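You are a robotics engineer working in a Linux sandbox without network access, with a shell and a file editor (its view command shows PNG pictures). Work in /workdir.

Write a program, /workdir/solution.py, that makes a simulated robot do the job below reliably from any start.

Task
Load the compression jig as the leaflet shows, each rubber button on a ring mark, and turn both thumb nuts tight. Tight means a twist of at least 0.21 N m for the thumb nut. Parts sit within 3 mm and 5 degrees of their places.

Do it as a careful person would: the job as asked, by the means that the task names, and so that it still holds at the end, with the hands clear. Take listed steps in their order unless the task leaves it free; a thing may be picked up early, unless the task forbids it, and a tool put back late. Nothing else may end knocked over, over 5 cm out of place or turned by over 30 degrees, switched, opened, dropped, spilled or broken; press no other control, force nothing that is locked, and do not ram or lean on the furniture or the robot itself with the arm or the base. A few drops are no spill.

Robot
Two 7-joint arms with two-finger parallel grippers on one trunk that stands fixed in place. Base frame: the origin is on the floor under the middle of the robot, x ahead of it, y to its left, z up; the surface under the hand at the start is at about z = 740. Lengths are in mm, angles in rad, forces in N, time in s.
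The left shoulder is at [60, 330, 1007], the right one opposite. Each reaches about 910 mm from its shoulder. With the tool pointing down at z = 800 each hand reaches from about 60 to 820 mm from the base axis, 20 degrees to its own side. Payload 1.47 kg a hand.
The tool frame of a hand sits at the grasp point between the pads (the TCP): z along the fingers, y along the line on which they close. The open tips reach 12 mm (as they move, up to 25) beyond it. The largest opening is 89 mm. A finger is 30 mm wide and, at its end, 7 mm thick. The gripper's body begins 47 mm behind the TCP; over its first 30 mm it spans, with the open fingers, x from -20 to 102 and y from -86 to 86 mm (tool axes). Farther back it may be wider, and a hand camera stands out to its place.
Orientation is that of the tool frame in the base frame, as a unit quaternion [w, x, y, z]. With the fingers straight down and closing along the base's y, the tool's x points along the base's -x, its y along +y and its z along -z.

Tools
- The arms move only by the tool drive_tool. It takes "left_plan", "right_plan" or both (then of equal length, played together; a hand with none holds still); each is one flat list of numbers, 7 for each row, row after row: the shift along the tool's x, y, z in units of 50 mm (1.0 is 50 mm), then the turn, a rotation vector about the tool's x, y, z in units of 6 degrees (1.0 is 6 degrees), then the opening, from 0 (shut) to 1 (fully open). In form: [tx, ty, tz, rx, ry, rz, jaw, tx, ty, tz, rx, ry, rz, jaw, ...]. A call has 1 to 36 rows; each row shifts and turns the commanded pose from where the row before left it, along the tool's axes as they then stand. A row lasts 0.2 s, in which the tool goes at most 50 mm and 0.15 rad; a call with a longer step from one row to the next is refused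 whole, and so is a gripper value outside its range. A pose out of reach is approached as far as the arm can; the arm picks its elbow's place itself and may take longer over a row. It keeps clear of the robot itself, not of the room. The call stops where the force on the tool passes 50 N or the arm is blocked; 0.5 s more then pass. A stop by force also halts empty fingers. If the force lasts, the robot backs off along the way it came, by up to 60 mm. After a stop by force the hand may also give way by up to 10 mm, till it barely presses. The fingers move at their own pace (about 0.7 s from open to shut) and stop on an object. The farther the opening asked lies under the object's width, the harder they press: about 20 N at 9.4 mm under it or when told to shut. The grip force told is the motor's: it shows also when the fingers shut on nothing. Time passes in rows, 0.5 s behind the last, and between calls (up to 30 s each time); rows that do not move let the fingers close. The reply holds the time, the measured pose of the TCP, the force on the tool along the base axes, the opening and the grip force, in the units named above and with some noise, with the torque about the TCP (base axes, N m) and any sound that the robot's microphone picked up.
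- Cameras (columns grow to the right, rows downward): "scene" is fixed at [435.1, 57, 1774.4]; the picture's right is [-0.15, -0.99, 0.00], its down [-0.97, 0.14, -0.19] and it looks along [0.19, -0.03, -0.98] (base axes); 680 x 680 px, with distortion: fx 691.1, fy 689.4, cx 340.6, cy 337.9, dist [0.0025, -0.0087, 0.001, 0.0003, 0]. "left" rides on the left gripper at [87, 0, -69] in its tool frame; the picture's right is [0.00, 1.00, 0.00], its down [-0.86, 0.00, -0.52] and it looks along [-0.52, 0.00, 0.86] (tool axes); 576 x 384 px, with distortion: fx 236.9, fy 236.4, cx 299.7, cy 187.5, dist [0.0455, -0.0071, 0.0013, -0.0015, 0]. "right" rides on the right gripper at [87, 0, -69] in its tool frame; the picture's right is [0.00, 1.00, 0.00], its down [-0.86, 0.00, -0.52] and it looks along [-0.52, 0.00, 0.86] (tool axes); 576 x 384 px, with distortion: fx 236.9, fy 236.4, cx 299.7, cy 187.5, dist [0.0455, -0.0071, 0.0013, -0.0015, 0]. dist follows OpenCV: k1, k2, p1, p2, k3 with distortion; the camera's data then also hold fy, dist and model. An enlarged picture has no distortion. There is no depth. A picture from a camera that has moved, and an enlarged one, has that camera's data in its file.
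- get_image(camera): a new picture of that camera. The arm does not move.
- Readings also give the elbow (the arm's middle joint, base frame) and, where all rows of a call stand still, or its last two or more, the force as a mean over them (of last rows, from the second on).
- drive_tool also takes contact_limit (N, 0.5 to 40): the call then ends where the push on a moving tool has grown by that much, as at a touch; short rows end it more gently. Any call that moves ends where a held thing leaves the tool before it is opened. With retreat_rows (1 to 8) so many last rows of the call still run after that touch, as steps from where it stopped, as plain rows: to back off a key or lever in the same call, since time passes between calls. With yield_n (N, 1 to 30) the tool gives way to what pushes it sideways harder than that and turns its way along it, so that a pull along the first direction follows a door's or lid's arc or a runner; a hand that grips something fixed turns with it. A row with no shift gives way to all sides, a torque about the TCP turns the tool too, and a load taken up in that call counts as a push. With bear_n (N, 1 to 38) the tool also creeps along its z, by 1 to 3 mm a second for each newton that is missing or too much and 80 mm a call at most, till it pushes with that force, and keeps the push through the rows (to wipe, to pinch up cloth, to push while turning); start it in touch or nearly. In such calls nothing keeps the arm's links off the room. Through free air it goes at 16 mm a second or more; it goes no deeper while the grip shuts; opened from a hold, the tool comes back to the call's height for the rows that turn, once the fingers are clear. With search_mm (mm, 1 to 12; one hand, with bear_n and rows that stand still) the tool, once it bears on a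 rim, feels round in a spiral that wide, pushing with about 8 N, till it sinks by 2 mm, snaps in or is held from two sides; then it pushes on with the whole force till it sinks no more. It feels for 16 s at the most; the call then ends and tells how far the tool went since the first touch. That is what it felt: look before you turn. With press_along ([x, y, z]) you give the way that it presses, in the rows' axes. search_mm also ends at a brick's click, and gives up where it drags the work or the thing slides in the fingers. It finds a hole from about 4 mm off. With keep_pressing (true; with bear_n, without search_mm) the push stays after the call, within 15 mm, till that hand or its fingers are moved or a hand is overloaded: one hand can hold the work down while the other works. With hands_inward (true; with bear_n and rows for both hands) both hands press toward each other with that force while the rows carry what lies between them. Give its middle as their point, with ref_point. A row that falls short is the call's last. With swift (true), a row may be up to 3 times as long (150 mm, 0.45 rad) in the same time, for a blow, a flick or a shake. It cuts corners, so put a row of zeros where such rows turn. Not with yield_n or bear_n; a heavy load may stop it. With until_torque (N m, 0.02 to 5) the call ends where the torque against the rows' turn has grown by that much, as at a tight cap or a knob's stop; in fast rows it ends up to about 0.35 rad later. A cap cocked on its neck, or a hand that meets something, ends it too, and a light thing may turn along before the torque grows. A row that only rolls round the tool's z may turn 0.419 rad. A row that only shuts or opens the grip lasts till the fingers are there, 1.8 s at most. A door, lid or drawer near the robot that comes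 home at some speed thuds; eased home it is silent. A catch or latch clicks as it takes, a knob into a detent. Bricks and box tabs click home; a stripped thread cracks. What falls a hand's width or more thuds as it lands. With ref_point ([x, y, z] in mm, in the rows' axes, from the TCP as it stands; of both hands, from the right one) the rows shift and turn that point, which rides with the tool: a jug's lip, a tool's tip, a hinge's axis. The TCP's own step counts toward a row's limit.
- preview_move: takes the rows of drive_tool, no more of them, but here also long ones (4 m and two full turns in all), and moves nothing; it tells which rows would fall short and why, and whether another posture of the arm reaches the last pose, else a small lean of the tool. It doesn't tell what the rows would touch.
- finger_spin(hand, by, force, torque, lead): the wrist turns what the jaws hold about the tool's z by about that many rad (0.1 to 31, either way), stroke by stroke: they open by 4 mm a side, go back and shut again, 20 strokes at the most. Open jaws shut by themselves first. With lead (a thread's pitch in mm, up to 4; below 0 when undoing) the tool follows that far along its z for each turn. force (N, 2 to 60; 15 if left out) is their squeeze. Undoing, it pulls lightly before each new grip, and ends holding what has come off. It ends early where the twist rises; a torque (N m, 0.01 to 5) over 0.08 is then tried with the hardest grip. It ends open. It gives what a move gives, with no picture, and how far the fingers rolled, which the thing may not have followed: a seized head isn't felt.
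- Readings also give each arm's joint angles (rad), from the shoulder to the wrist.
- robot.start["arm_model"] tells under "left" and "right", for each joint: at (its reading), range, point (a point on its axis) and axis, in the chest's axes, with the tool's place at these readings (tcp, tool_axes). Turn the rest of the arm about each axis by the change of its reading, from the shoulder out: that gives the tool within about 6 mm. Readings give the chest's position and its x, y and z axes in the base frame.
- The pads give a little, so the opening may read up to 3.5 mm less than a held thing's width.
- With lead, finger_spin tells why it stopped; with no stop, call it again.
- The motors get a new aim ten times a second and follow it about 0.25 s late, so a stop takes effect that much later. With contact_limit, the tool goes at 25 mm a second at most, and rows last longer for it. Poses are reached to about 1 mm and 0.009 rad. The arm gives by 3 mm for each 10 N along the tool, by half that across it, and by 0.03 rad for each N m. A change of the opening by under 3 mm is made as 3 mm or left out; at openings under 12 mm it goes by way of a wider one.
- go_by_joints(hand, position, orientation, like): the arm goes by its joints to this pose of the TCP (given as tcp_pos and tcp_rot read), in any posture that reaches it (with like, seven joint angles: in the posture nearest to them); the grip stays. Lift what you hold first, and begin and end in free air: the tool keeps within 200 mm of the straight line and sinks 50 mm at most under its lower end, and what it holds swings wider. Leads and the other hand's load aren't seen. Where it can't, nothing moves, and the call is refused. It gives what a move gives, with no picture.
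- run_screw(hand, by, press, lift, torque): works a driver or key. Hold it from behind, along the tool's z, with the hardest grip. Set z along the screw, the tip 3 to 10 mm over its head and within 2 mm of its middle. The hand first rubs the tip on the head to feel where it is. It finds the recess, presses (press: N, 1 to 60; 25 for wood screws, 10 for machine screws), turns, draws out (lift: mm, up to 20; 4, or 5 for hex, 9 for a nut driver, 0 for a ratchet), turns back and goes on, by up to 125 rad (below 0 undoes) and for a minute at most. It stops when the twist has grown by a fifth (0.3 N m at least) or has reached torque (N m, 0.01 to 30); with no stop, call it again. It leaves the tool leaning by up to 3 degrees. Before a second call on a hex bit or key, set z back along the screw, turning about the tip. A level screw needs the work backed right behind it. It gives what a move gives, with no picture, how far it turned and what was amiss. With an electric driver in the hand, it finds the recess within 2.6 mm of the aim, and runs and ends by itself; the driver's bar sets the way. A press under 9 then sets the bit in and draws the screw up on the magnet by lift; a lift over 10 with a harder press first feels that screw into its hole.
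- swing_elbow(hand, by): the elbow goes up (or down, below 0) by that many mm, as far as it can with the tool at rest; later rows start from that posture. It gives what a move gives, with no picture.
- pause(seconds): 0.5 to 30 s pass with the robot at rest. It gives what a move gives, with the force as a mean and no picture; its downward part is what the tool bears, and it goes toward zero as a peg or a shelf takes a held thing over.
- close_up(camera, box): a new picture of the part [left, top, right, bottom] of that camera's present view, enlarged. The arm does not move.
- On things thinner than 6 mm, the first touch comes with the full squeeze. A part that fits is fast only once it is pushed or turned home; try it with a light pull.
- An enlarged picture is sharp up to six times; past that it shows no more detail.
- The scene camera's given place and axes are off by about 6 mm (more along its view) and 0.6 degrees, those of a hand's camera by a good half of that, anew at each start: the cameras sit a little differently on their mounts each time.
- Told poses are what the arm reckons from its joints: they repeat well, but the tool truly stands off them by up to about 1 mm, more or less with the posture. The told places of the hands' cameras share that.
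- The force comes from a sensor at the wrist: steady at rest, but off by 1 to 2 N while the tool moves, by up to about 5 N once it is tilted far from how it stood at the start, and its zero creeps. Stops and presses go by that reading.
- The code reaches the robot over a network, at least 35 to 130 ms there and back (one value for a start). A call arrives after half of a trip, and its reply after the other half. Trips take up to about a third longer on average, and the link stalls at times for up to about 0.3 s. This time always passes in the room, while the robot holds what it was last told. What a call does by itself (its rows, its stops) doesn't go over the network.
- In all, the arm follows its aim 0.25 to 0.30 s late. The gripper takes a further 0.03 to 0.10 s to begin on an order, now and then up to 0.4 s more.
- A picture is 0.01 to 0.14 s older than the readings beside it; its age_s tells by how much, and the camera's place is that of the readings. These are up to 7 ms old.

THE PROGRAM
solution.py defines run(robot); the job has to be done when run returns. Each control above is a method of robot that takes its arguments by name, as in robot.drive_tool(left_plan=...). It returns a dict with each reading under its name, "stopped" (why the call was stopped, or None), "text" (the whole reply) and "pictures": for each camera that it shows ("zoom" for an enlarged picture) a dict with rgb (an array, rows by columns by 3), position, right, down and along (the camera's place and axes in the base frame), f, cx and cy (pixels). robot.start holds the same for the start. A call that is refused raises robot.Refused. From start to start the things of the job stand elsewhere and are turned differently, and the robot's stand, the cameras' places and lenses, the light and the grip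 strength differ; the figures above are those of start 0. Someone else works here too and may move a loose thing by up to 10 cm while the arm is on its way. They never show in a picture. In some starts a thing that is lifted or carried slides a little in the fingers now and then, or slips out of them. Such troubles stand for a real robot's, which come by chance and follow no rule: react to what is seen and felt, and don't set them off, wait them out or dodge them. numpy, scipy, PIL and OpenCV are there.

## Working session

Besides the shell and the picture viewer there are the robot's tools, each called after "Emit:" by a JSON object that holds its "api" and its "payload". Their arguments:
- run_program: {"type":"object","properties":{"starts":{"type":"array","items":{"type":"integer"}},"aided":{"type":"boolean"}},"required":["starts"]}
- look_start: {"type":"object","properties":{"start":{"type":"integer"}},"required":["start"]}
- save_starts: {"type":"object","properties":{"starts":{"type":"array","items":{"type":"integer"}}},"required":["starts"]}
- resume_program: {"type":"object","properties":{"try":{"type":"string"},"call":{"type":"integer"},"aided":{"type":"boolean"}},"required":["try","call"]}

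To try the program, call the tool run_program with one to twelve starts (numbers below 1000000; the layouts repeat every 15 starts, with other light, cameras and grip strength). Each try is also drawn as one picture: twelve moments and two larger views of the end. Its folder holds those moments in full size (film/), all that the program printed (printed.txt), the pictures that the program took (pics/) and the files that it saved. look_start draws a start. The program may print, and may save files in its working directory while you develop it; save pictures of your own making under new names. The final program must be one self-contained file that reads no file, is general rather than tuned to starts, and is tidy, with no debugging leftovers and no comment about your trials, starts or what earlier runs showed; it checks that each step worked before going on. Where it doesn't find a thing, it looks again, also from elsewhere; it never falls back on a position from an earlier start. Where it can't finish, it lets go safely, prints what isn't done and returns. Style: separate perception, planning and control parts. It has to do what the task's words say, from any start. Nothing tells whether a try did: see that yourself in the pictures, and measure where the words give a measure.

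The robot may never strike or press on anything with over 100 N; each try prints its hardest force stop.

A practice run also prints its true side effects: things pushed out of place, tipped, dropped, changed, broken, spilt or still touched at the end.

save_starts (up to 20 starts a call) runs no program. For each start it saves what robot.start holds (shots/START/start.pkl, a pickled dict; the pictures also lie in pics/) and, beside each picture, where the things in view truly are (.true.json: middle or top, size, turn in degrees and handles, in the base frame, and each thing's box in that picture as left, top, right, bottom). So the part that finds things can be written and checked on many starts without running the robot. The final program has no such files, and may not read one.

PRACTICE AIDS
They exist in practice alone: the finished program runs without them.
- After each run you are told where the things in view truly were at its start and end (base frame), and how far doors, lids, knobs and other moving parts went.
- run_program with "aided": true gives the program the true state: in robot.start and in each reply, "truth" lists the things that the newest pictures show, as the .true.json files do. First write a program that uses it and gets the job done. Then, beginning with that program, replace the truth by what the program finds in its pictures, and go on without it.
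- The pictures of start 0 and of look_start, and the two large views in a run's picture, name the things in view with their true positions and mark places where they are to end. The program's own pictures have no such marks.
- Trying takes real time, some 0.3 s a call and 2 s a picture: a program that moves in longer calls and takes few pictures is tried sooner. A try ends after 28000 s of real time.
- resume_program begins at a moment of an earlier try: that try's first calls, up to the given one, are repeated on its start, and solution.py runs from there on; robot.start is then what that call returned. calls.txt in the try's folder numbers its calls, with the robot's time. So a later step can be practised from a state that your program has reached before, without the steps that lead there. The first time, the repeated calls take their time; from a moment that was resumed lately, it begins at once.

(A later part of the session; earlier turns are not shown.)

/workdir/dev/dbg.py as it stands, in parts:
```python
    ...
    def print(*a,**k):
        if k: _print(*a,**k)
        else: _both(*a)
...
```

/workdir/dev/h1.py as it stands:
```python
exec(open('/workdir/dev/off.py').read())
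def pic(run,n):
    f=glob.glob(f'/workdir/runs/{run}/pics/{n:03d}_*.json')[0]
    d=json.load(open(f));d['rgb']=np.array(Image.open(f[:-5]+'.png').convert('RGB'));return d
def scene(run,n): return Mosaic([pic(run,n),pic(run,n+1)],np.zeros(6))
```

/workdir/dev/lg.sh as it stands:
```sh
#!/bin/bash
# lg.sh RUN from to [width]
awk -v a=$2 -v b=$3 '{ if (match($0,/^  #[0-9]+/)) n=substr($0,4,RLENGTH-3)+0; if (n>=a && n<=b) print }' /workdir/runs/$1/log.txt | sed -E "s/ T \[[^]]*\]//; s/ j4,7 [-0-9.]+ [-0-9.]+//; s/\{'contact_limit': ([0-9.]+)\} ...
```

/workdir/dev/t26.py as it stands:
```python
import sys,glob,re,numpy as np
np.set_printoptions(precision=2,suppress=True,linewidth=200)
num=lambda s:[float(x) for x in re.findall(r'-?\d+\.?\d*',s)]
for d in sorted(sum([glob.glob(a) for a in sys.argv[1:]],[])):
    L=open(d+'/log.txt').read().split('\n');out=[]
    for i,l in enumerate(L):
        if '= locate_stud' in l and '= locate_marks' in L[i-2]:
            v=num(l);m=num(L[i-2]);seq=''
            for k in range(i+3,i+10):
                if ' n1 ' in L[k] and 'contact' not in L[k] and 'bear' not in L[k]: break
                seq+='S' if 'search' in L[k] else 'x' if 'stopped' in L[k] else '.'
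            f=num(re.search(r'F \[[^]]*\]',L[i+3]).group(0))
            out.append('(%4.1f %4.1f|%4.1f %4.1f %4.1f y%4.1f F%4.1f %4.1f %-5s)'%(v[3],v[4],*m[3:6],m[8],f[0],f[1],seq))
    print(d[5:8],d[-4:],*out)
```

Emit:
{"api": "run_program", "payload": {"starts": [7000,7001,7002,7003,7004,7005,7006,7007]}}

```text
start 7000: the program ran to its end; ended at 1499 s after 678 calls; force stops 0; side effects: none; picture: runs/051_start7000/film.png
truly, at the start (base frame, mm): jig base middle [758.0, -15.0, 785.0], turned -90.0 degrees; rubber button middle [548.0, -152.0, 746.0], turned -69.0 degrees; rubber button middle [701.0, -240.0, 746.0], turned -104.0 degrees; rubber button middle [762.0, -312.0, 746.0], turned -124.0 degrees; spacer ring middle [545.0, 67.0, 745.0], turned -97.0 degrees; spacer ring middle [674.0, 11.0, 745.0], turned -91.0 degrees; steel plate middle [603.0, 193.0, 758.0], turned -81.0 degrees; rubber button middle [563.0, -253.0, 746.0], turned -72.0 degrees; rubber button middle [704.0, -319.0, 746.0], turned -60.0 degrees; rubber button middle [815.0, -193.0, 746.0], turned -60.0 degrees; spacer ring middle [591.0, 24.0, 745.0], turned -63.0 degrees; spacer ring middle [651.0, 68.0, 745.0], turned -112.0 degrees; steel plate middle [682.0, 206.0, 758.0], turned -81.0 degrees; rubber button middle [648.0, -266.0, 746.0], turned -91.0 degrees; rubber button middle [734.0, -160.0, 746.0], turned -103.0 degrees; rubber button middle [824.0, -275.0, 746.0], turned -63.0 degrees
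truly, at the end (base frame, mm): jig base middle [720.0, 0.0, 785.0], turned -90.0 degrees; rubber button middle [720.0, -39.0, 762.0], turned -110.0 degrees; rubber button middle [719.0, 38.0, 762.0], turned -35.0 degrees; rubber button middle [718.0, 0.0, 762.0], turned -54.0 degrees; spacer ring middle [721.0, 72.0, 801.0], turned -93.0 degrees; spacer ring middle [721.0, 72.0, 761.0], turned -91.0 degrees; steel plate middle [720.0, -1.0, 812.0], turned -91.0 degrees; rubber button middle [719.0, 38.0, 782.0], turned -2.0 degrees; rubber button middle [720.0, -1.0, 782.0], turned 7.0 degrees; rubber button middle [719.0, -39.0, 782.0], turned 10.0 degrees; spacer ring middle [719.0, -72.0, 801.0], turned -74.0 degrees; spacer ring middle [721.0, 72.0, 781.0], turned -113.0 degrees; steel plate middle [720.0, -1.0, 772.0], turned -90.0 degrees; rubber button middle [720.0, 39.0, 802.0], turned -21.0 degrees; rubber button middle [721.0, 1.0, 802.0], turned -73.0 degrees; rubber button middle [720.0, -38.0, 802.0], turned 7.0 degrees
#499 Setback: the nut part has left the right hand
#547 Setback: the nut lay collar up and has been turned over
gaps [-2.0, -2.39]
real 1502 s, cpu 80 s

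start 7001: the program ran to its end; ended at 1399 s after 611 calls; force stops 0; side effects: none; picture: runs/051_start7001/film.png
truly, at the start (base frame, mm): jig base middle [758.0, -15.0, 785.0], turned -90.0 degrees; rubber button middle [636.0, -190.0, 746.0], turned -62.0 degrees; rubber button middle [707.0, -251.0, 746.0], turned -97.0 degrees; rubber button middle [762.0, -340.0, 746.0], turned -66.0 degrees; spacer ring middle [682.0, -53.0, 745.0], turned -86.0 degrees; spacer ring middle [680.0, 67.0, 745.0], turned -111.0 degrees; steel plate middle [545.0, 191.0, 758.0], turned -90.0 degrees; rubber button middle [569.0, -217.0, 746.0], turned -101.0 degrees; rubber button middle [681.0, -353.0, 746.0], turned -111.0 degrees; rubber button middle [738.0, -167.0, 746.0], turned -104.0 degrees; spacer ring middle [552.0, 8.0, 745.0], turned -123.0 degrees; spacer ring middle [672.0, 8.0, 745.0], turned -104.0 degrees; steel plate middle [625.0, 191.0, 758.0], turned -90.0 degrees; rubber button middle [586.0, -294.0, 746.0], turned -79.0 degrees; rubber button middle [687.0, -199.0, 746.0], turned -90.0 degrees; rubber button middle [790.0, -263.0, 746.0], turned -86.0 degrees
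truly, at the end (base frame, mm): jig base middle [719.0, -5.0, 785.0], turned -90.0 degrees; rubber button middle [719.0, 32.0, 762.0], turned 8.0 degrees; rubber button middle [720.0, -7.0, 762.0], turned -27.0 degrees; rubber button middle [720.0, -44.0, 762.0], turned 16.0 degrees; spacer ring middle [720.0, -77.0, 761.0], turned -105.0 degrees; spacer ring middle [720.0, -77.0, 781.0], turned -148.0 degrees; steel plate middle [720.0, -6.0, 812.0], turned -90.0 degrees; rubber button middle [719.0, 32.0, 782.0], turned -33.0 degrees; rubber button middle [720.0, -7.0, 782.0], turned -41.0 degrees; rubber button middle [720.0, -44.0, 782.0], turned -44.0 degrees; spacer ring middle [720.0, 67.0, 801.0], turned -115.0 degrees; spacer ring middle [720.0, 67.0, 761.0], turned -105.0 degrees; steel plate middle [720.0, -6.0, 792.0], turned -90.0 degrees; rubber button middle [720.0, 32.0, 802.0], turned 2.0 degrees; rubber button middle [720.0, -6.0, 802.0], turned -29.0 degrees; rubber button middle [721.0, -45.0, 802.0], turned -27.0 degrees
#60 Setback: the spacer part has left the right hand
gaps [-2.19, -2.29]
real 1426 s, cpu 63 s

start 7002: the program ran to its end; ended at 1205 s after 541 calls; force stops 0; side effects: none; picture: runs/051_start7002/film.png
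truly, at the start (base frame, mm): jig base middle [758.0, -15.0, 785.0], turned -90.0 degrees; rubber button middle [561.0, -192.0, 746.0], turned -72.0 degrees; rubber button middle [816.0, -226.0, 746.0], turned -61.0 degrees; rubber button middle [628.0, -179.0, 746.0], turned -104.0 degrees; spacer ring middle [520.0, 2.0, 745.0], turned -93.0 degrees; spacer ring middle [601.0, 67.0, 745.0], turned -70.0 degrees; steel plate middle [609.0, 210.0, 758.0], turned -89.0 degrees; rubber button middle [635.0, -230.0, 746.0], turned -73.0 degrees; rubber button middle [718.0, -296.0, 746.0], turned -100.0 degrees; rubber button middle [751.0, -149.0, 746.0], turned -96.0 degrees; spacer ring middle [550.0, 51.0, 745.0], turned -66.0 degrees; spacer ring middle [624.0, 5.0, 745.0], turned -95.0 degrees; steel plate middle [689.0, 211.0, 758.0], turned -89.0 degrees; rubber button middle [604.0, -292.0, 746.0], turned -57.0 degrees; rubber button middle [687.0, -166.0, 746.0], turned -80.0 degrees; rubber button middle [746.0, -227.0, 746.0], turned -115.0 degrees
truly, at the end (base frame, mm): jig base middle [718.0, 0.0, 785.0], turned -90.0 degrees; rubber button middle [719.0, 38.0, 762.0], turned -12.0 degrees; rubber button middle [718.0, -1.0, 762.0], turned -1.0 degrees; rubber button middle [719.0, -37.0, 762.0], turned -134.0 degrees; spacer ring middle [719.0, 72.0, 801.0], turned -73.0 degrees; spacer ring middle [719.0, 72.0, 781.0], turned -57.0 degrees; steel plate middle [719.0, 0.0, 813.0], turned -90.0 degrees; rubber button middle [719.0, 37.0, 782.0], turned -3.0 degrees; rubber button middle [719.0, -1.0, 782.0], turned -30.0 degrees; rubber button middle [719.0, -40.0, 782.0], turned -15.0 degrees; spacer ring middle [718.0, -73.0, 801.0], turned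 -87.0 degrees; spacer ring middle [719.0, -72.0, 781.0], turned -105.0 degrees; steel plate middle [719.0, -1.0, 772.0], turned -90.0 degrees; rubber button middle [719.0, 38.0, 803.0], turned 23.0 degrees; rubber button middle [719.0, -2.0, 803.0], turned -19.0 degrees; rubber button middle [719.0, -39.0, 803.0], turned -55.0 degrees
gaps [-1.31, -1.67]
real 1220 s, cpu 43 s

start 7003: the program ran to its end; ended at 1331 s after 574 calls; force stops 0; side effects: none; picture: runs/051_start7003/film.png
truly, at the start (base frame, mm): jig base middle [758.0, -15.0, 785.0], turned -90.0 degrees; rubber button middle [581.0, -188.0, 746.0], turned -114.0 degrees; rubber button middle [709.0, -251.0, 746.0], turned -79.0 degrees; rubber button middle [763.0, -355.0, 746.0], turned -103.0 degrees; spacer ring middle [518.0, 40.0, 745.0], turned -89.0 degrees; spacer ring middle [578.0, 72.0, 745.0], turned -97.0 degrees; steel plate middle [569.0, 197.0, 758.0], turned -85.0 degrees; rubber button middle [545.0, -242.0, 746.0], turned -64.0 degrees; rubber button middle [693.0, -342.0, 746.0], turned -82.0 degrees; rubber button middle [787.0, -150.0, 746.0], turned -93.0 degrees; spacer ring middle [660.0, 56.0, 745.0], turned -85.0 degrees; spacer ring middle [678.0, 13.0, 745.0], turned -84.0 degrees; steel plate middle [649.0, 204.0, 758.0], turned -85.0 degrees; rubber button middle [542.0, -298.0, 746.0], turned -92.0 degrees; rubber button middle [702.0, -197.0, 746.0], turned -97.0 degrees; rubber button middle [872.0, -247.0, 746.0], turned -55.0 degrees
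truly, at the end (base frame, mm): jig base middle [719.0, -2.0, 785.0], turned -90.0 degrees; rubber button middle [718.0, -41.0, 762.0], turned -155.0 degrees; rubber button middle [719.0, 35.0, 762.0], turned 21.0 degrees; rubber button middle [718.0, -3.0, 762.0], turned -32.0 degrees; spacer ring middle [719.0, 69.0, 801.0], turned -79.0 degrees; spacer ring middle [719.0, 70.0, 781.0], turned -67.0 degrees; steel plate middle [720.0, -3.0, 812.0], turned -90.0 degrees; rubber button middle [719.0, 36.0, 782.0], turned -5.0 degrees; rubber button middle [719.0, -3.0, 782.0], turned -12.0 degrees; rubber button middle [719.0, -41.0, 782.0], turned -33.0 degrees; spacer ring middle [718.0, 70.0, 761.0], turned -83.0 degrees; spacer ring middle [719.0, -75.0, 781.0], turned -102.0 degrees; steel plate middle [719.0, -3.0, 792.0], turned -90.0 degrees; rubber button middle [719.0, 35.0, 802.0], turned -12.0 degrees; rubber button middle [719.0, -3.0, 802.0], turned -37.0 degrees; rubber button middle [719.0, -42.0, 802.0], turned -16.0 degrees
#59 Setback: the jaws did not close on the spacer part
gaps [-2.5, -2.34]
real 1326 s, cpu 54 s

start 7004: the program ran to its end; ended at 1527 s after 613 calls; force stops 0; side effects: none; picture: runs/051_start7004/film.png
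truly, at the start (base frame, mm): jig base middle [758.0, -15.0, 785.0], turned -90.0 degrees; rubber button middle [642.0, -178.0, 746.0], turned -104.0 degrees; rubber button middle [698.0, -254.0, 746.0], turned -84.0 degrees; rubber button middle [853.0, -293.0, 746.0], turned -52.0 degrees; spacer ring middle [524.0, 47.0, 745.0], turned -112.0 degrees; spacer ring middle [657.0, 60.0, 745.0], turned -70.0 degrees; steel plate middle [578.0, 202.0, 758.0], turned -84.0 degrees; rubber button middle [572.0, -231.0, 746.0], turned -107.0 degrees; rubber button middle [747.0, -322.0, 746.0], turned -66.0 degrees; rubber button middle [750.0, -154.0, 746.0], turned -100.0 degrees; spacer ring middle [611.0, 70.0, 745.0], turned -103.0 degrees; spacer ring middle [687.0, -56.0, 745.0], turned -79.0 degrees; steel plate middle [658.0, 210.0, 758.0], turned -84.0 degrees; rubber button middle [641.0, -344.0, 746.0], turned -60.0 degrees; rubber button middle [694.0, -202.0, 746.0], turned -101.0 degrees; rubber button middle [749.0, -227.0, 746.0], turned -100.0 degrees
truly, at the end (base frame, mm): jig base middle [719.0, -1.0, 785.0], turned -90.0 degrees; rubber button middle [718.0, -38.0, 762.0], turned -144.0 degrees; rubber button middle [719.0, 37.0, 762.0], turned 26.0 degrees; rubber button middle [719.0, -1.0, 762.0], turned 18.0 degrees; spacer ring middle [719.0, 72.0, 801.0], turned -100.0 degrees; spacer ring middle [719.0, 72.0, 761.0], turned -76.0 degrees; steel plate middle [719.0, 0.0, 812.0], turned -90.0 degrees; rubber button middle [719.0, 38.0, 782.0], turned -37.0 degrees; rubber button middle [719.0, -1.0, 782.0], turned 5.0 degrees; rubber button middle [719.0, -38.0, 782.0], turned -40.0 degrees; spacer ring middle [719.0, 72.0, 781.0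], turned -92.0 degrees; spacer ring middle [719.0, -72.0, 761.0], turned -86.0 degrees; steel plate middle [719.0, -1.0, 792.0], turned -90.0 degrees; rubber button middle [720.0, 37.0, 802.0], turned 21.0 degrees; rubber button middle [719.0, -1.0, 802.0], turned -41.0 degrees; rubber button middle [719.0, -39.0, 802.0], turned -40.0 degrees
gaps [-2.28, -2.58]
real 1671 s, cpu 43 s

start 7005: the program ran to its end; ended at 1268 s after 557 calls; force stops 0; side effects: none; picture: runs/051_start7005/film.png
truly, at the start (base frame, mm): jig base middle [758.0, -15.0, 785.0], turned -90.0 degrees; rubber button middle [619.0, -177.0, 746.0], turned -78.0 degrees; rubber button middle [570.0, -150.0, 746.0], turned -88.0 degrees; rubber button middle [862.0, -235.0, 746.0], turned -67.0 degrees; spacer ring middle [534.0, 43.0, 745.0], turned -93.0 degrees; spacer ring middle [620.0, 90.0, 745.0], turned -91.0 degrees; steel plate middle [581.0, 238.0, 758.0], turned -95.0 degrees; rubber button middle [704.0, -238.0, 746.0], turned -66.0 degrees; rubber button middle [750.0, -325.0, 746.0], turned -79.0 degrees; rubber button middle [755.0, -161.0, 746.0], turned -61.0 degrees; spacer ring middle [529.0, -21.0, 745.0], turned -92.0 degrees; spacer ring middle [583.0, 11.0, 745.0], turned -108.0 degrees; steel plate middle [660.0, 230.0, 758.0], turned -95.0 degrees; rubber button middle [526.0, -200.0, 746.0], turned -74.0 degrees; rubber button middle [701.0, -185.0, 746.0], turned -96.0 degrees; rubber button middle [771.0, -277.0, 746.0], turned -91.0 degrees
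truly, at the end (base frame, mm): jig base middle [720.0, -1.0, 785.0], turned -90.0 degrees; rubber button middle [720.0, -39.0, 762.0], turned -119.0 degrees; rubber button middle [721.0, 37.0, 762.0], turned -28.0 degrees; rubber button middle [720.0, -1.0, 762.0], turned -7.0 degrees; spacer ring middle [720.0, 71.0, 801.0], turned -84.0 degrees; spacer ring middle [720.0, 71.0, 781.0], turned -92.0 degrees; steel plate middle [720.0, -2.0, 812.0], turned -90.0 degrees; rubber button middle [720.0, 37.0, 782.0], turned 44.0 degrees; rubber button middle [718.0, -1.0, 782.0], turned -49.0 degrees; rubber button middle [718.0, -40.0, 782.0], turned -1.0 degrees; spacer ring middle [720.0, -72.0, 801.0], turned -102.0 degrees; spacer ring middle [720.0, -73.0, 781.0], turned -120.0 degrees; steel plate middle [720.0, -2.0, 792.0], turned -90.0 degrees; rubber button middle [720.0, 36.0, 802.0], turned -14.0 degrees; rubber button middle [719.0, -2.0, 802.0], turned -36.0 degrees; rubber button middle [718.0, -40.0, 802.0], turned -22.0 degrees
gaps [-2.06, -2.2]
real 1300 s, cpu 41 s

start 7006: the program ran to its end; ended at 1311 s after 578 calls; force stops 0; side effects: none; picture: runs/051_start7006/film.png
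truly, at the start (base frame, mm): jig base middle [758.0, -15.0, 785.0], turned -90.0 degrees; rubber button middle [619.0, -185.0, 746.0], turned -105.0 degrees; rubber button middle [707.0, -241.0, 746.0], turned -100.0 degrees; rubber button middle [804.0, -339.0, 746.0], turned -90.0 degrees; spacer ring middle [516.0, 39.0, 745.0], turned -90.0 degrees; spacer ring middle [668.0, 65.0, 745.0], turned -75.0 degrees; steel plate middle [593.0, 207.0, 758.0], turned -84.0 degrees; rubber button middle [594.0, -238.0, 746.0], turned -97.0 degrees; rubber button middle [714.0, -300.0, 746.0], turned -79.0 degrees; rubber button middle [768.0, -172.0, 746.0], turned -101.0 degrees; spacer ring middle [675.0, -116.0, 745.0], turned -116.0 degrees; spacer ring middle [647.0, 7.0, 745.0], turned -105.0 degrees; steel plate middle [673.0, 215.0, 758.0], turned -84.0 degrees; rubber button middle [530.0, -226.0, 746.0], turned -88.0 degrees; rubber button middle [566.0, -55.0, 746.0], turned -91.0 degrees; rubber button middle [784.0, -223.0, 746.0], turned -79.0 degrees
truly, at the end (base frame, mm): jig base middle [720.0, -1.0, 785.0], turned -90.0 degrees; rubber button middle [720.0, -39.0, 762.0], turned -145.0 degrees; rubber button middle [720.0, 37.0, 762.0], turned -30.0 degrees; rubber button middle [720.0, -2.0, 762.0], turned -20.0 degrees; spacer ring middle [720.0, 71.0, 801.0], turned -81.0 degrees; spacer ring middle [720.0, 71.0, 761.0], turned -79.0 degrees; steel plate middle [719.0, -1.0, 812.0], turned -90.0 degrees; rubber button middle [720.0, 38.0, 782.0], turned -27.0 degrees; rubber button middle [721.0, -1.0, 782.0], turned -9.0 degrees; rubber button middle [719.0, -40.0, 782.0], turned -82.0 degrees; spacer ring middle [719.0, -73.0, 801.0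], turned -119.0 degrees; spacer ring middle [719.0, -73.0, 781.0], turned -117.0 degrees; steel plate middle [720.0, 0.0, 772.0], turned -90.0 degrees; rubber button middle [719.0, 37.0, 802.0], turned -18.0 degrees; rubber button middle [719.0, -1.0, 802.0], turned -52.0 degrees; rubber button middle [719.0, -40.0, 802.0], turned -19.0 degrees
gaps [-2.27, -2.34]
real 1324 s, cpu 46 s

start 7007: the program ran to its end; ended at 1413 s after 609 calls; force stops 0; side effects: none; picture: runs/051_start7007/film.png
truly, at the start (base frame, mm): jig base middle [758.0, -15.0, 785.0], turned -90.0 degrees; rubber button middle [583.0, -69.0, 746.0], turned -63.0 degrees; rubber button middle [820.0, -284.0, 746.0], turned -75.0 degrees; rubber button middle [781.0, -336.0, 746.0], turned -68.0 degrees; spacer ring middle [682.0, 78.0, 745.0], turned -72.0 degrees; spacer ring middle [688.0, -34.0, 745.0], turned -80.0 degrees; steel plate middle [569.0, 245.0, 758.0], turned -98.0 degrees; rubber button middle [634.0, -215.0, 746.0], turned -96.0 degrees; rubber button middle [570.0, -225.0, 746.0], turned -109.0 degrees; rubber button middle [678.0, -111.0, 746.0], turned -91.0 degrees; spacer ring middle [598.0, 97.0, 745.0], turned -97.0 degrees; spacer ring middle [636.0, 36.0, 745.0], turned -102.0 degrees; steel plate middle [648.0, 233.0, 758.0], turned -98.0 degrees; rubber button middle [711.0, -363.0, 746.0], turned -96.0 degrees; rubber button middle [752.0, -188.0, 746.0], turned -54.0 degrees; rubber button middle [744.0, -268.0, 746.0], turned -83.0 degrees
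truly, at the end (base frame, mm): jig base middle [721.0, -1.0, 785.0], turned -90.0 degrees; rubber button middle [721.0, -39.0, 762.0], turned -104.0 degrees; rubber button middle [720.0, -1.0, 762.0], turned -6.0 degrees; rubber button middle [723.0, 37.0, 762.0], turned 16.0 degrees; spacer ring middle [721.0, 71.0, 761.0], turned -64.0 degrees; spacer ring middle [720.0, -73.0, 761.0], turned -71.0 degrees; steel plate middle [721.0, -2.0, 812.0], turned -90.0 degrees; rubber button middle [722.0, -2.0, 782.0], turned -37.0 degrees; rubber button middle [722.0, 37.0, 782.0], turned -39.0 degrees; rubber button middle [722.0, -41.0, 782.0], turned -42.0 degrees; spacer ring middle [722.0, 71.0, 781.0], turned -96.0 degrees; spacer ring middle [720.0, -73.0, 781.0], turned -114.0 degrees; steel plate middle [721.0, -2.0, 792.0], turned -90.0 degrees; rubber button middle [721.0, 38.0, 802.0], turned -18.0 degrees; rubber button middle [720.0, -40.0, 802.0], turned 6.0 degrees; rubber button middle [720.0, -2.0, 802.0], turned -13.0 degrees
#59 Setback: the jaws did not close on the spacer part
#399 Setback: the green part has left the right hand
gaps [-2.2, -2.2]
real 1358 s, cpu 51 s
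```

```bash
cd /workdir; ls runs | tail -8; python dev/t25.py 'runs/051*'; python dev/t26.py 'runs/051*'
```

```text
051_start7000
051_start7001
051_start7002
051_start7003
051_start7004
051_start7005
051_start7006
051_start7007
051_start7000 vs studs [0.5 1.6 1.1 0.5 1.4 0.8 0.1 1.  1. ] [-0.21  0.06] | vs rings [0.6 1.4 1.  0.5 1.  0.4 0.7 0.4 0.3] [-0.24 -0.04] [0.78 0.84 0.79]
051_start7001 vs studs [1.  1.7 0.8 1.2 2.3 1.4 1.5 1.4 1.2] [ 0.78 -1.06] | vs rings [0.9 1.7 1.1 0.6 1.6 0.6 0.5 0.5 0.6] [ 0.32 -0.67] [0.79 0.92 0.83]
051_start7002 vs studs [1.9 0.8 0.7 0.9 1.2 1.  0.3 1.  0.9] [ 0.51 -0.35] | vs rings [1.7 0.9 0.4 0.2 0.6 0.2 0.2 1.1 0.5] [ 0.22 -0.17] [0.77 0.84 0.82]
051_start7003 vs studs [0.3 1.1 0.7 0.6 1.  0.4 0.9 0.8 0.9] [-0.11 -0.49] | vs rings [0.4 1.2 0.8 0.6 1.5 0.8 0.8 0.6 0.7] [ 0.03 -0.62] [0.73 0.87 0.82]
051_start7004 vs studs [0.8 0.2 0.4 1.2 0.1 0.4 0.2 0.5 1.3] [0.24 0.12] | vs rings [0.7 0.3 0.5 0.6 0.9 0.5 0.1 0.6 0.8] [-0.   -0.19] [1.   0.84 0.82]
051_start7005 vs studs [0.3 0.9 1.5 1.3 1.1 0.4 1.3 1.2 1.2] [-0.03 -0.58] | vs rings [0.2 0.9 1.5 0.8 0.4 1.  0.8 0.5 0.4] [ 0.14 -0.28] [0.92 0.82 0.79]
051_start7006 vs studs [0.9 1.5 1.  0.4 1.5 1.3 0.7 0.5 0.7] [ 0.69 -0.15] | vs rings [0.6 1.3 0.6 0.9 1.6 0.8 0.5 0.9 0.6] [ 0.16 -0.37] [1.   0.82 0.82]
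051_start7007 vs studs [0.7 0.7 1.4 1.6 0.6 0.6 0.6 0.9 0.8] [ 0.19 -0.29] | vs rings [0.8 0.6 1.5 1.2 0.2 0.2 0.  0.5 1.2] [ 0.12 -0.08] [0.87 0.82 0.79]
-1 [ 0.29 -0.18  0.12 -0.13] [0.59 0.66 0.47 0.51]
0 [ 0.13 -0.61 -0.03 -0.57] [0.74 0.64 0.62 0.54]
1 [ 0.35 -0.25  0.19 -0.2 ] [0.63 0.61 0.58 0.44]
[0.93 1.51 1.99 2.29] [0.64 1.42 1.72 1.74]
051 7000 (-0.4  0.1|-0.0 -0.2 -0.8 y-0.1 F-0.3  0.3 ...  ) (-0.7 -0.1| 0.0 -0.4 -2.9 y 0.0 F-0.3  0.3 ...  ) (-0.1  0.1|-0.1  0.0 -0.7 y-0.1 F 0.0  0.3 ...  )
051 7001 ( 0.1  0.3|-0.2 -0.1 -0.6 y 0.1 F 0.7 -0.2 ...  ) ( 0.4  0.3|-0.5  0.1 -0.8 y-0.0 F 0.1  0.2 ...  ) ( 0.1  0.3|-0.2 -0.1 -0.8 y-0.1 F 0.6  0.4 ...  )
051 7002 (-0.1  0.1| 0.6 -0.1  2.6 y 0.1 F 0.1  0.1 ...  ) (-0.5  0.2|-0.1 -0.2 -0.4 y 0.1 F 0.1 -0.4 ...  ) (-0.4  0.3|-0.0  0.0 -0.1 y 0.2 F 0.4 -0.1 ...  )
051 7003 (-0.2  0.1|-0.2 -0.2 -0.8 y-0.1 F 0.0 -0.1 ...  ) (-0.6  0.6|-0.0 -0.1 -0.6 y 0.0 F 0.6 -0.5 ...  ) (-0.2  0.7|-0.2 -0.1 -0.6 y 0.1 F 0.7 -0.3 ...  )
051 7004 (-0.5  0.2|-0.0  0.1 -0.4 y 0.1 F 0.0  0.2 ...  ) (-0.4 -0.0|-0.1  0.2 -0.9 y 0.2 F-0.2 -0.3 ...  ) (-0.1  0.3|-0.3  0.2 -0.6 y-0.0 F-0.1 -0.4 ...  )
051 7005 (-0.3  0.3|-0.4 -0.1 -0.2 y 0.1 F-0.2 -0.2 ...  ) ( 0.2  0.2|-0.1 -0.2 -0.7 y-0.3 F-0.3 -0.2 ...  ) ( 0.1  0.3|-0.3 -0.2 -0.5 y 0.1 F-0.2  0.3 ...  )
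051 7006 ( 0.3 -0.2|-0.6  0.5 -0.7 y 0.0 F 0.0  0.1 ...  ) ( 0.2 -0.4|-0.5  0.5 -0.5 y 0.0 F 0.4 -0.1 ...  ) ( 0.2 -0.0| 0.1  0.3 -0.7 y 0.1 F-0.9 -0.4 ...  )
051 7007 ( 0.1  0.1| 0.2 -0.1 -0.4 y 0.0 F 0.6  0.5 ...  ) (-0.2  0.1|-0.1 -0.1 -0.9 y 0.0 F 1.0  0.7 ...  ) (-0.1  0.3|-0.5 -0.1 -2.5 y-0.0 F 1.9 -0.3 ...  )
```

```bash
cd /workdir; python - <<'E'
import re,glob,numpy as np
num=lambda s:[float(x) for x in re.findall(r'-?\d+\.?\d*',s)]
for pat in ('runs/050*','runs/051*'):
    A=[]
    for d in sorted(glob.glob(pat)):
        L=[l for l in open(d+'/log.txt') if 'locate_held_part' in l and any(k in l for k in('black','red','green'))]
        for a,b in zip(L[::2],L[1::2]):
            A.append(num(a)[3:6]+num(b)[3:6])
    A=np.array(A);print(pat,len(A),'first',A[:,:3].mean(0).round(2),A[:,:3].std(0).round(2),'second',A[:,3:].mean(0).round(2),A[:,3:].std(0).round(2),abs(A[:,3:]).max(0))
E
grep -c search_mm runs/051*/log.txt
```

```text
runs/050* 36 first [-0.09  0.37  0.  ] [0.17 0.45 0.  ] second [-0.05 -0.4   0.  ] [0.13 0.69 0.  ] [0.34 1.57 0.01]
runs/051* 73 first [ 0.04  0.2  -0.22] [0.19 0.6  1.04] second [ 0.   -0.19 -0.11] [0.16 0.59 0.93] [0.76 1.48 8.  ]
runs/051_start7000/log.txt:0
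runs/051_start7001/log.txt:0
runs/051_start7002/log.txt:0
runs/051_start7003/log.txt:0
runs/051_start7004/log.txt:0
runs/051_start7005/log.txt:0
runs/051_start7006/log.txt:1
runs/051_start7007/log.txt:0
```

```bash
cd /workdir; grep -n -B9 -A5 search_mm runs/051_start7006/log.txt | sed -E "s/ T \[[^]]*\]//; s/ j4,7 [-0-9.]+ [-0-9.]+//" | cut -c1-260; sh dev/lg.sh 051_start7002 150 175
```

```text
85-  #64 pause l t115 n0 [332.  431.6 930.9] F [-0.5, 0.1, -0.1] w 33.6 0.2 {'seconds': 0.5} 
86-  #64 pause r t115 n0 [729.7  40.1 874.3] F [0.2, 0.0, -0.4] w 23.0 27.7 {'seconds': 0.5} 
87-  #65 look r f786
88-    = locate_held_part spacer [733.92  42.61 849.94] [-0.01 -0.04 -2.57] [0. 0. 0.] q0.62
89-    = locate_stud [757.54  57.28 829.5 ] [-1.8  -0.11  0.  ] q0.64
90-  #66 drive r t117 n7 [752.5  55.4 873. ] F [0.7, -0.5, -0.7] w 23.0 28.1  
91-  #67 drive r t118 n3 [754.   54.6 869.6] F [0.1, -0.5, -0.8] w 23.0 27.9  
92-  #68 drive r t121 n9 [753.8  54.6 860.7] F [-1.6, -1.3, 3.0] w 23.0 27.5 {'contact_limit': 5.0} 
93-  #69 drive r t122 n3 [754.  55. 860.] F [-2.8, -2.3, 5.5] w 22.7 27.4 {'contact_limit': 9.0} 
94:  #70 drive r t129 n2 [752.   53.8 786.5] F [-0.3, -0.2, 0.3] w 22.7 27.9 {'bear_n': 5.0, 'search_mm': 4.0, 'press_along': [-0.47468574074574127, 0.0042824667888800155, 0.8801449357980021]} {'stopped': 'stopped in row 2 (right hand): it sank and bears again
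95-  #71 drive r t130 n4 [751.8  53.7 797.3] F [-0.3, -0.5, 0.0] w 22.7 27.5 {'contact_limit': 7.0} 
96-  #72 drive r t132 n7 [751.7  54.5 789. ] F [-1.2, -1.2, -0.8] w 22.7 28.0 {'contact_limit': 5.0} 
97-  #73 drive r t133 n1 [751.8  54.6 789.2] F [0.0, -0.5, -0.3] w 33.9 0.0  
98-  #74 drive r t135 n7 [752.   54.1 864.1] F [0.3, 0.0, -0.3] w 33.9 0.0  
99-  #75 drive r t140 n21 [ 330.1 -430.7  929.8] F [0.5, -0.3, -0.4] w 33.9 0.1  
 #150 l n14 [691.1 217.7 833.5] F [0.1, 0.0, -0.5] w 56.1 0.1 
 #151 swing l n0 [691.1 217.1 833.3] F [-0.4, -0.4, -0.1] w 56.1 0.0 {'hand': 'left', 'by': 200.0} 
 #152 pause l n0 [691.1 216.9 833.2] F [-0.1, 0.0, 0.0] w 56.1 0.0 {'seconds': 0.5} 
 #152 pause r n0 [329.1 -429.4 931.2] F [-0.2, -0.4, -0.2] w 39.3 0.1 {'seconds': 0.5} 
 #153 look l f237
 = plate [688.82 211.99 758.5 ] [3.33 1.73 -3.5 ] [0.08 -2.23 0.4 ] q0.68 False
 #154 l n6 [689.1 220.1 784.5] F [-0.3, 0.0, -0.4] w 56.1 0.1 
 #155 l n6 [688.2 219.8 771.2] F [0.1, 0.5, -0.2] w 56.1 0.0 cl4.0 
 #156 l n1 [688.4 220. 771.4] F [0.2, -0.3, -0.3] w 45.9 27.9 
 #157 l n4 [688.3 219.7 794.4] F [-0.1, 0.1, -5.1] w 45.9 28.0 
 #158 l n13 [674.6 8.2 865.3] F [-0.2, 0.3, -5.5] w 45.9 27.7 
 #159 swing l n0 [675.3 8.1 865.6] F [-0.3, 0.3, -5.2] w 45.9 28.0 {'hand': 'left', 'by': 200.0} 
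 #160 pause l n0 [675.3 8.2 865.3] F [-0.2, 0.4, -5.1] w 45.9 28.1 {'seconds': 0.5} 
 #160 pause r n0 [329.2 -429.4 931.2] F [0.0, -0.4, -0.1] w 39.3 0.1 {'seconds': 0.5} 
 #161 look l f237
 = marks [675.2 -0.91 855.27] [0.61 -0.1 2.57] [-0.11 -2.33 0.14] q0.86
 #162 look l f1038
 = stud [718.41 -72.36 829.5 ] [-0.05 0.14 0. ] q0.72
 #163 l n10 [717.9 8.5 856.8] F [0.2, 0.4, -5.4] w 45.9 27.8 
 #164 l n3 [719.1 8.6 854.5] F [-0.1, 0.3, -4.9] w 45.9 27.5 
 #165 l n9 [719.3 8.3 842. ] F [0.1, 0.1, -4.9] w 45.9 28.3 cl5.0 
 #166 l n15 [719.2 7.8 790.2] F [-0.4, 0.8, -4.7] w 45.9 27.9 cl7.0 
 #167 l n3 [719.4 7.7 786.3] F [-0.5, 0.8, -4.8] w 45.9 28.1 cl5.0 
 #168 l n1 [719.6 7.6 786.7] F [-0.3, -0.4, -0.2] w 55.5 0.1 
 #169 l n7 [719. 8.5 863.4] F [-0.1, 0.0, -0.3] w 55.5 0.0 
 #170 l n15 [672.4 -1. 881.5] F [-0.2, 0.0, -0.2] w 88.8 0.0 
 #171 swing l n0 [672.6 -0.7 881.4] F [-0.4, 0.2, -0.3] w 88.8 0.0 {'hand': 'left', 'by': 200.0} 
 #172 pause l n0 [672.6 -0.7 881.4] F [-0.6, 0.1, -0.3] w 88.8 0.1 {'seconds': 0.5} 
 #172 pause r n0 [329.1 -429.4 931.2] F [0.1, 0.0, -0.3] w 39.3 0.2 {'seconds': 0.5} 
 #173 look l f439
 = jig [718.53 -0.36 756. ] 89.9 [0. 0. -0.03] q0.76
 = marks [719. -1.03 775.75] [-0.66 -0.47 -0.75] [0. 0. -0.31] q1.00
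 = plan_filling r spacer(626,4)>(718,-72) l4 h30/19 d0 r11.0/12.1
 #174 l n18 [330. 430.4 930.8] F [-0.2, -0.1, -0.1] w 88.8 0.0 
 #175 r n18 [625.5 4.2 825.7] F [0.1, -0.8, -0.6] w 34.5 0.2 
```

```bash
cd /workdir; cat src/b_view.py
```

```text
# ---------------------------------------------------------------------------
# Perception
# ---------------------------------------------------------------------------


class View:
    """A picture and its camera, corrected by the error of the camera's mount."""

    def __init__(self, picture, mount=np.zeros(6)):
        self.rgb = picture["rgb"].astype(np.float32)
        left, _, right = np.linalg.svd(np.array([picture[k] for k in ("right", "down", "along")], float).T)
        self.told = Pose(np.array(picture["position"], float), left @ right)
        self.focal = np.array([picture["f"], picture.get("fy", picture["f"])], float)
        self.centre = np.array([picture["cx"], picture["cy"]], float) - 0.5
        self.dist = np.array(picture.get("dist", np.zeros(5)), float)
        self.mount = mount
        self.stand_at(self.told)

    def stand_at(self, told):
        self.told, self.camera = told, told @ Pose(self.mount[:3], turn(self.mount[3:]))
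        return self

    def project(self, points):
        local = self.camera.to_local(points)
        depth = np.maximum(local[..., 2], 1e-3)
        x, y = np.clip(local[..., 0] / depth, -2, 2), np.clip(local[..., 1] / depth, -2, 2)
        k1, k2, p1, p2, k3 = self.dist
        r2 = x * x + y * y
        gain = 1 + r2 * (k1 + r2 * (k2 + r2 * k3))
        bent = (x * gain + 2 * p1 * x * y + p2 * (r2 + 2 * x * x),
                y * gain + 2 * p2 * x * y + p1 * (r2 + 2 * y * y))
        return np.stack(bent, -1) * self.focal + self.centre

    def sample(self, points):
        """Colours at a two-dimensional array of points; NaN where they are not in sight."""
        pixels = self.project(points).astype(np.float32)
        return cv2.remap(self.rgb, pixels[..., 0], pixels[..., 1], cv2.INTER_LINEAR,
                         borderValue=(np.nan,) * 3)

    def hide(self, solids):
        """Blank what these convex solids, given by their corners, cover."""
        mask = np.zeros(self.rgb.shape[:2], np.uint8)
        for corners in solids:
            cv2.fillConvexPoly(mask, cv2.convexHull(np.round(self.project(corners)).astype(np.int32)), 1)
        self.rgb[mask > 0] = np.nan

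    def lift(self, point, z):
        """The point at height z on the line of sight through a point."""
        ray = point - self.camera.p
        return self.camera.p + ray * (z - self.camera.p[2]) / ray[2]

    def pixel_size(self, point):
        return float(self.camera.to_local(point)[2] / self.focal[0])


class Mosaic(View):
    """Several enlarged pictures from one place, read as one."""

    def __init__(self, pictures, mount):
        super().__init__(pictures[0], mount)
        self.others = [View(picture, mount) for picture in pictures[1:]]

    def sample(self, points):
        colours = super().sample(points)
        for other in self.others:
            colours = np.where(np.isnan(colours), other.sample(points), colours)
        return colours


class Grid:
    """A level raster; rows run along x and columns along y."""

    def __init__(self, middle, half, step=1.0):
        self.middle, self.half, self.step = middle, half, step
        counts = np.round(np.broadcast_to(half, 2) / step).astype(int)
        self.corner = np.array(middle[:2], float) - counts * step
        self.shape = tuple(2 * counts + 1)

    def points(self, z):
        x, y = (self.corner[k] + self.step * np.arange(self.shape[k]) for k in (0, 1))
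        return np.stack(np.broadcast_arrays(x[:, None], y[None, :], z), -1)

    def point(self, cell, z):
        return at_height(self.corner + self.step * np.array(cell), z)

    def read(self, image, points):
        cells = np.round((np.asarray(points)[..., :2] - self.corner) / self.step).astype(int)
        cells = np.clip(cells, 0, np.array(self.shape) - 1)
        return image[cells[..., 0], cells[..., 1]]

    def offsets(self, radius):
        n = int(np.ceil(radius / self.step))
        return np.mgrid[-n:n + 1, -n:n + 1] * self.step

    def band_mean(self, image, inner, outer):
        """For each cell, the mean of the image over a band round it."""
        distance = np.hypot(*self.offsets(outer))
        kernel = ((distance >= inner) & (distance <= outer)).astype(np.float32)
        return cv2.filter2D(image.astype(np.float32), -1, kernel / kernel.sum())

    def circle_score(self, edges, radius):
        """For each cell, how well the edges run along a circle round it (1 at best)."""
        dx, dy = self.offsets(radius + 2 * self.step)
        band = np.exp(-0.5 * ((np.hypot(dx, dy) - radius) / (0.6 * self.step)) ** 2)
        kernel = band / band.sum() * np.exp(2j * np.arctan2(dy, dx))
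        return sum(cv2.filter2D(part(edges).astype(np.float32), -1, part(kernel).astype(np.float32))
                   for part in (np.real, np.imag))

    def peaks(self, score, least, spacing):
        """Cells where the score has a local peak, the best first."""
        size = 2 * int(spacing / self.step) + 1
        cells = np.argwhere((score >= least) & (score == ndimage.maximum_filter(score, size)))
        kept = []
        for cell in sorted(map(tuple, cells), key=lambda c: -score[c]):
            if all(apart(cell, other) * self.step > spacing for other in kept):
                kept.append(cell)
        return kept


def tone(rgb):
    """Brightness on a scale where a step's size does not depend on the exposure."""
    return np.log(np.maximum(rgb, 0) + 12.0)


def slopes(image, sigma):
    return [ndimage.gaussian_filter(image, (sigma, sigma, 0), order=order, truncate=2.5)
            for order in ((1, 0, 0), (0, 1, 0))]


def edge_field(rgb, sigma=0.8, faint=0.02):
    """Edge directions as complex numbers of twice their angle, of length near 1 on any clear edge."""
    gx, gy = slopes(tone(rgb), sigma)
    doubled = ((gx + 1j * gy) ** 2).mean(-1)
    return np.nan_to_num(doubled) / np.nan_to_num((gx ** 2 + gy ** 2).mean(-1) + faint ** 2, nan=1.0)


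def line_field(rgb, sigma=1.0, faint=0.01):
    """The same for thin dark lines."""
    grey = tone(rgb).mean(-1) - tone(np.nanmedian(rgb))
    xx, xy, yy = (ndimage.gaussian_filter(grey, sigma, order=order, truncate=3)
                  for order in ((2, 0), (1, 1), (0, 2)))
    doubled = np.nan_to_num(xx - yy + 2j * xy)
    return doubled / (abs(doubled) + faint) * (xx + yy > 0)


def bench_colour(view, middle, half=170.0):
    """The prevailing colour of the bench round a place."""
    colours = view.sample(Grid(middle, half, 4.0).points(TABLE)).reshape(-1, 3)
    colours = colours[np.isfinite(colours[:, 0])]
    if len(colours) < 20:
        return np.full(3, 128.0)
    grey = colours.mean(1)
    return np.maximum(np.median(colours[grey >= np.percentile(grey, 40)], axis=0), 1.0)


def colour_masks(rgb, white):
    """Where the colour of each kind of round part shows, given the bench's colour."""
    r, g, b = np.moveaxis(np.nan_to_num(rgb / white, nan=1.0), -1, 0)
    green = (g > 1.3 * r) & (g > 1.08 * b)
    red = (r > 1.75 * g) & (b > 0.55 * g)
    brass = (b < 0.78 * g) & (r > 0.92 * g) & (r < 1.75 * g) & (r - b > 0.11)
    black = (np.maximum(np.maximum(r, g), b) < 0.40) & (np.ptp([r, g, b], axis=0) < 0.11) & ~(green | red)
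    steel = (r + g + b > 0.5) & (r + g + b < 2.0) & (np.ptp([r, g, b], axis=0) < 0.16) & ~(green | red | brass)
    glare = (np.nan_to_num(rgb[..., 0]) > 246) | (r > 1.25) & (b < 0.97 * g)
    return {"black": black, "red": red, "green": green, "nut": brass | glare & ~red, "spacer": steel}


def find_kind(view, grid, kind, floor, white, strictness=1.0):
    """Round parts of one kind that stand at the height floor, the clearest first."""
    shape = SHAPES[kind]
    top = floor + shape.height
    rgb = view.sample(grid.points(top))
    edges = edge_field(rgb)
    rim = np.maximum(grid.circle_score(edges, shape.radius - 0.3), 0)
    if kind == "spacer":
        score, least = np.sqrt(rim * np.maximum(grid.circle_score(edges, shape.bore), 0)), 0.6
    else:
        filled = grid.band_mean(colour_masks(rgb, white)[kind], shape.bore and shape.bore + 3, shape.radius - 1)
        score, least = filled ** 3 * np.sqrt(rim), 0.73
    return [Thing(kind, Pose(grid.point(cell, top)), float(score[cell]))
            for cell in grid.peaks(score, least * strictness, 18)]


def find_round_parts(view, grid, floor, white, strictness=1.0):
    """Buttons, nuts and spacers that stand at the height floor."""
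    found = []
    for kind in sorted(SHAPES, key=lambda kind: kind == "spacer"):
        found += [thing for thing in find_kind(view, grid, kind, floor, white, strictness)
                  if all(apart(thing.p, other.p) > 18 for other in found)]
    return found


def find_hints(view, grid, floor, white, known):
    """Small patches in the colours of the round parts, beside the known ones: perhaps parts that have tumbled."""
    points = grid.points(floor + 14)
    unknown = np.ones(grid.shape, bool)
    for part, z in product(known, (floor, floor + 14)):
        unknown &= np.linalg.norm(points - view.lift(at_height(part.p, z), floor + 14), axis=-1) > 17
    longest = 42 * np.linalg.norm(points - view.camera.p, axis=-1) / (view.camera.p[2] - floor)
    rgb = view.sample(points)
    masks = colour_masks(rgb, white)
    steel = masks.pop("spacer") | masks["black"]
    shades = [("spacer", steel & ((rgb / white).mean(-1) < shade)) for shade in (0.34, 0.42, 0.52, 0.67)]
    hints = []
    for kind, mask in [*masks.items(), *shades]:
        labels = ndimage.label(ndimage.binary_opening(mask & unknown, iterations=int(3 / grid.step)))[0]
        for label, box in enumerate(ndimage.find_objects(labels), 1):
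            cells = np.argwhere(labels[box] == label) + [side.start for side in box]
            hint = Thing(kind, Pose(grid.point(cells.mean(0), floor + height_of(kind))), 0.0)
            if len(cells) * grid.step ** 2 > 110 and np.ptp(cells, axis=0).max() * grid.step < longest[box].max():
                hints += [] if hint.among(hints, 12.0) else [hint]
    return hints


def spanned(grid, score, least, span, z):
    """Level poses midway between any two peaks of a score that lie a span apart."""
    peaks = [grid.point(cell, z) for cell in grid.peaks(score, least, 15)]
    return [Pose.level((first + last) / 2, bearing(last - first) % 180)
            for first, last in combinations(peaks, 2) if abs(apart(first, last) - span) < 4]


def find_bars(view, grid, z):
    """The base and the plates at about the height z: by their rows of ring marks, or else by holes and edges."""
    rgb = view.sample(grid.points(z))
    edges = edge_field(rgb)
    rings = grid.circle_score(line_field(rgb), MARK_RADIUS)
    holes = grid.circle_score(edges, (PLATE_BORE + BLANK_BORE) / 2)
    near_holes = ndimage.maximum_filter(holes, 5)
    bars = []
    for pose in spanned(grid, rings, 0.2, 2 * MARKS[2], z):
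        score = min(grid.read(rings, pose.along(mark)) for mark in MARKS)
        bored = min(grid.read(near_holes, pose.along(stud)) for stud in STUDS)
        bars.append(Thing("plate" if bored > 0.45 else "base", pose, float(score)))
    sides = [[[(x, side * (PLATE_SIZE[1] / 2 + y), 0) for x in range(-80, 81, 4)] for y in (-2, -1, 0, 1, 2)]
             for side in (-1, 1)]
    for pose in spanned(grid, holes, 0.45, 2 * STUDS[1], z):
        straight = -np.real(grid.read(edges, pose.to_world(sides)) * np.exp(-2j * np.radians(pose.yaw)))
        bars.append(Thing("plate", pose, 0.4 * float(straight.max(1).mean(1).min())))
    found = []
    for bar in sorted(bars, key=lambda thing: -thing.score):
        if bar.score > 0.2 and all(apart(bar.p, other.p) > 44 for other in found):
            found.append(bar)
    return found


def bare_bench(rgb, white):
    """The bench's free surface: the largest smooth patch of its colour."""
    gx, gy = slopes(tone(rgb), 1.2)
    relative = cv2.blur(np.nan_to_num(rgb), (5, 5)) / white
    grey = relative.mean(-1)
    plain = (np.hypot(gx.mean(-1), gy.mean(-1)) < 0.022) & (np.ptp(relative, axis=-1) < 0.09 * grey)
    labels = ndimage.label(ndimage.binary_opening(plain & (grey > 0.6) & (grey < 1.25), iterations=3))[0]
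    sizes = np.bincount(labels.ravel(), minlength=2)[1:]
    return labels == 1 + sizes.argmax()


@dataclass
class Survey:
    """What one look at the bench shows; the things and the hints come with the clearest first."""
    grid: Grid
    white: np.ndarray
    bare: np.ndarray
    things: list
    hints: list


def survey_bench(view, grid):
    """The base, the plates and the round parts on the bench."""
    rgb = view.sample(grid.points(TABLE))
    white = bench_colour(view, grid.middle, grid.half)
    bare = bare_bench(rgb, white)
    open_ground = grid.band_mean(bare, 22, 44)

    def openness(thing):
        return grid.read(open_ground, thing.p)

    parts = [part for part in find_round_parts(view, grid, TABLE, white) if openness(part) > 0.12]
    hints = [hint for hint in find_hints(view, grid, TABLE, white, parts) if openness(hint) > 0.15]
    bars = find_bars(view, grid, TABLE + RACK_HEIGHT + PLATE_SIZE[2] - 3)
    for bar in bars:
        z = TABLE + (BASE_SIZE[2] if bar.kind == "base" else RACK_HEIGHT + PLATE_SIZE[2])
        bar.pose = Pose(view.lift(bar.p, z), bar.pose.R)
    things = sorted(parts + bars, key=lambda thing: thing.score, reverse=True)
    return Survey(grid, white, bare, things, sorted(hints, key=openness, reverse=True))
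```

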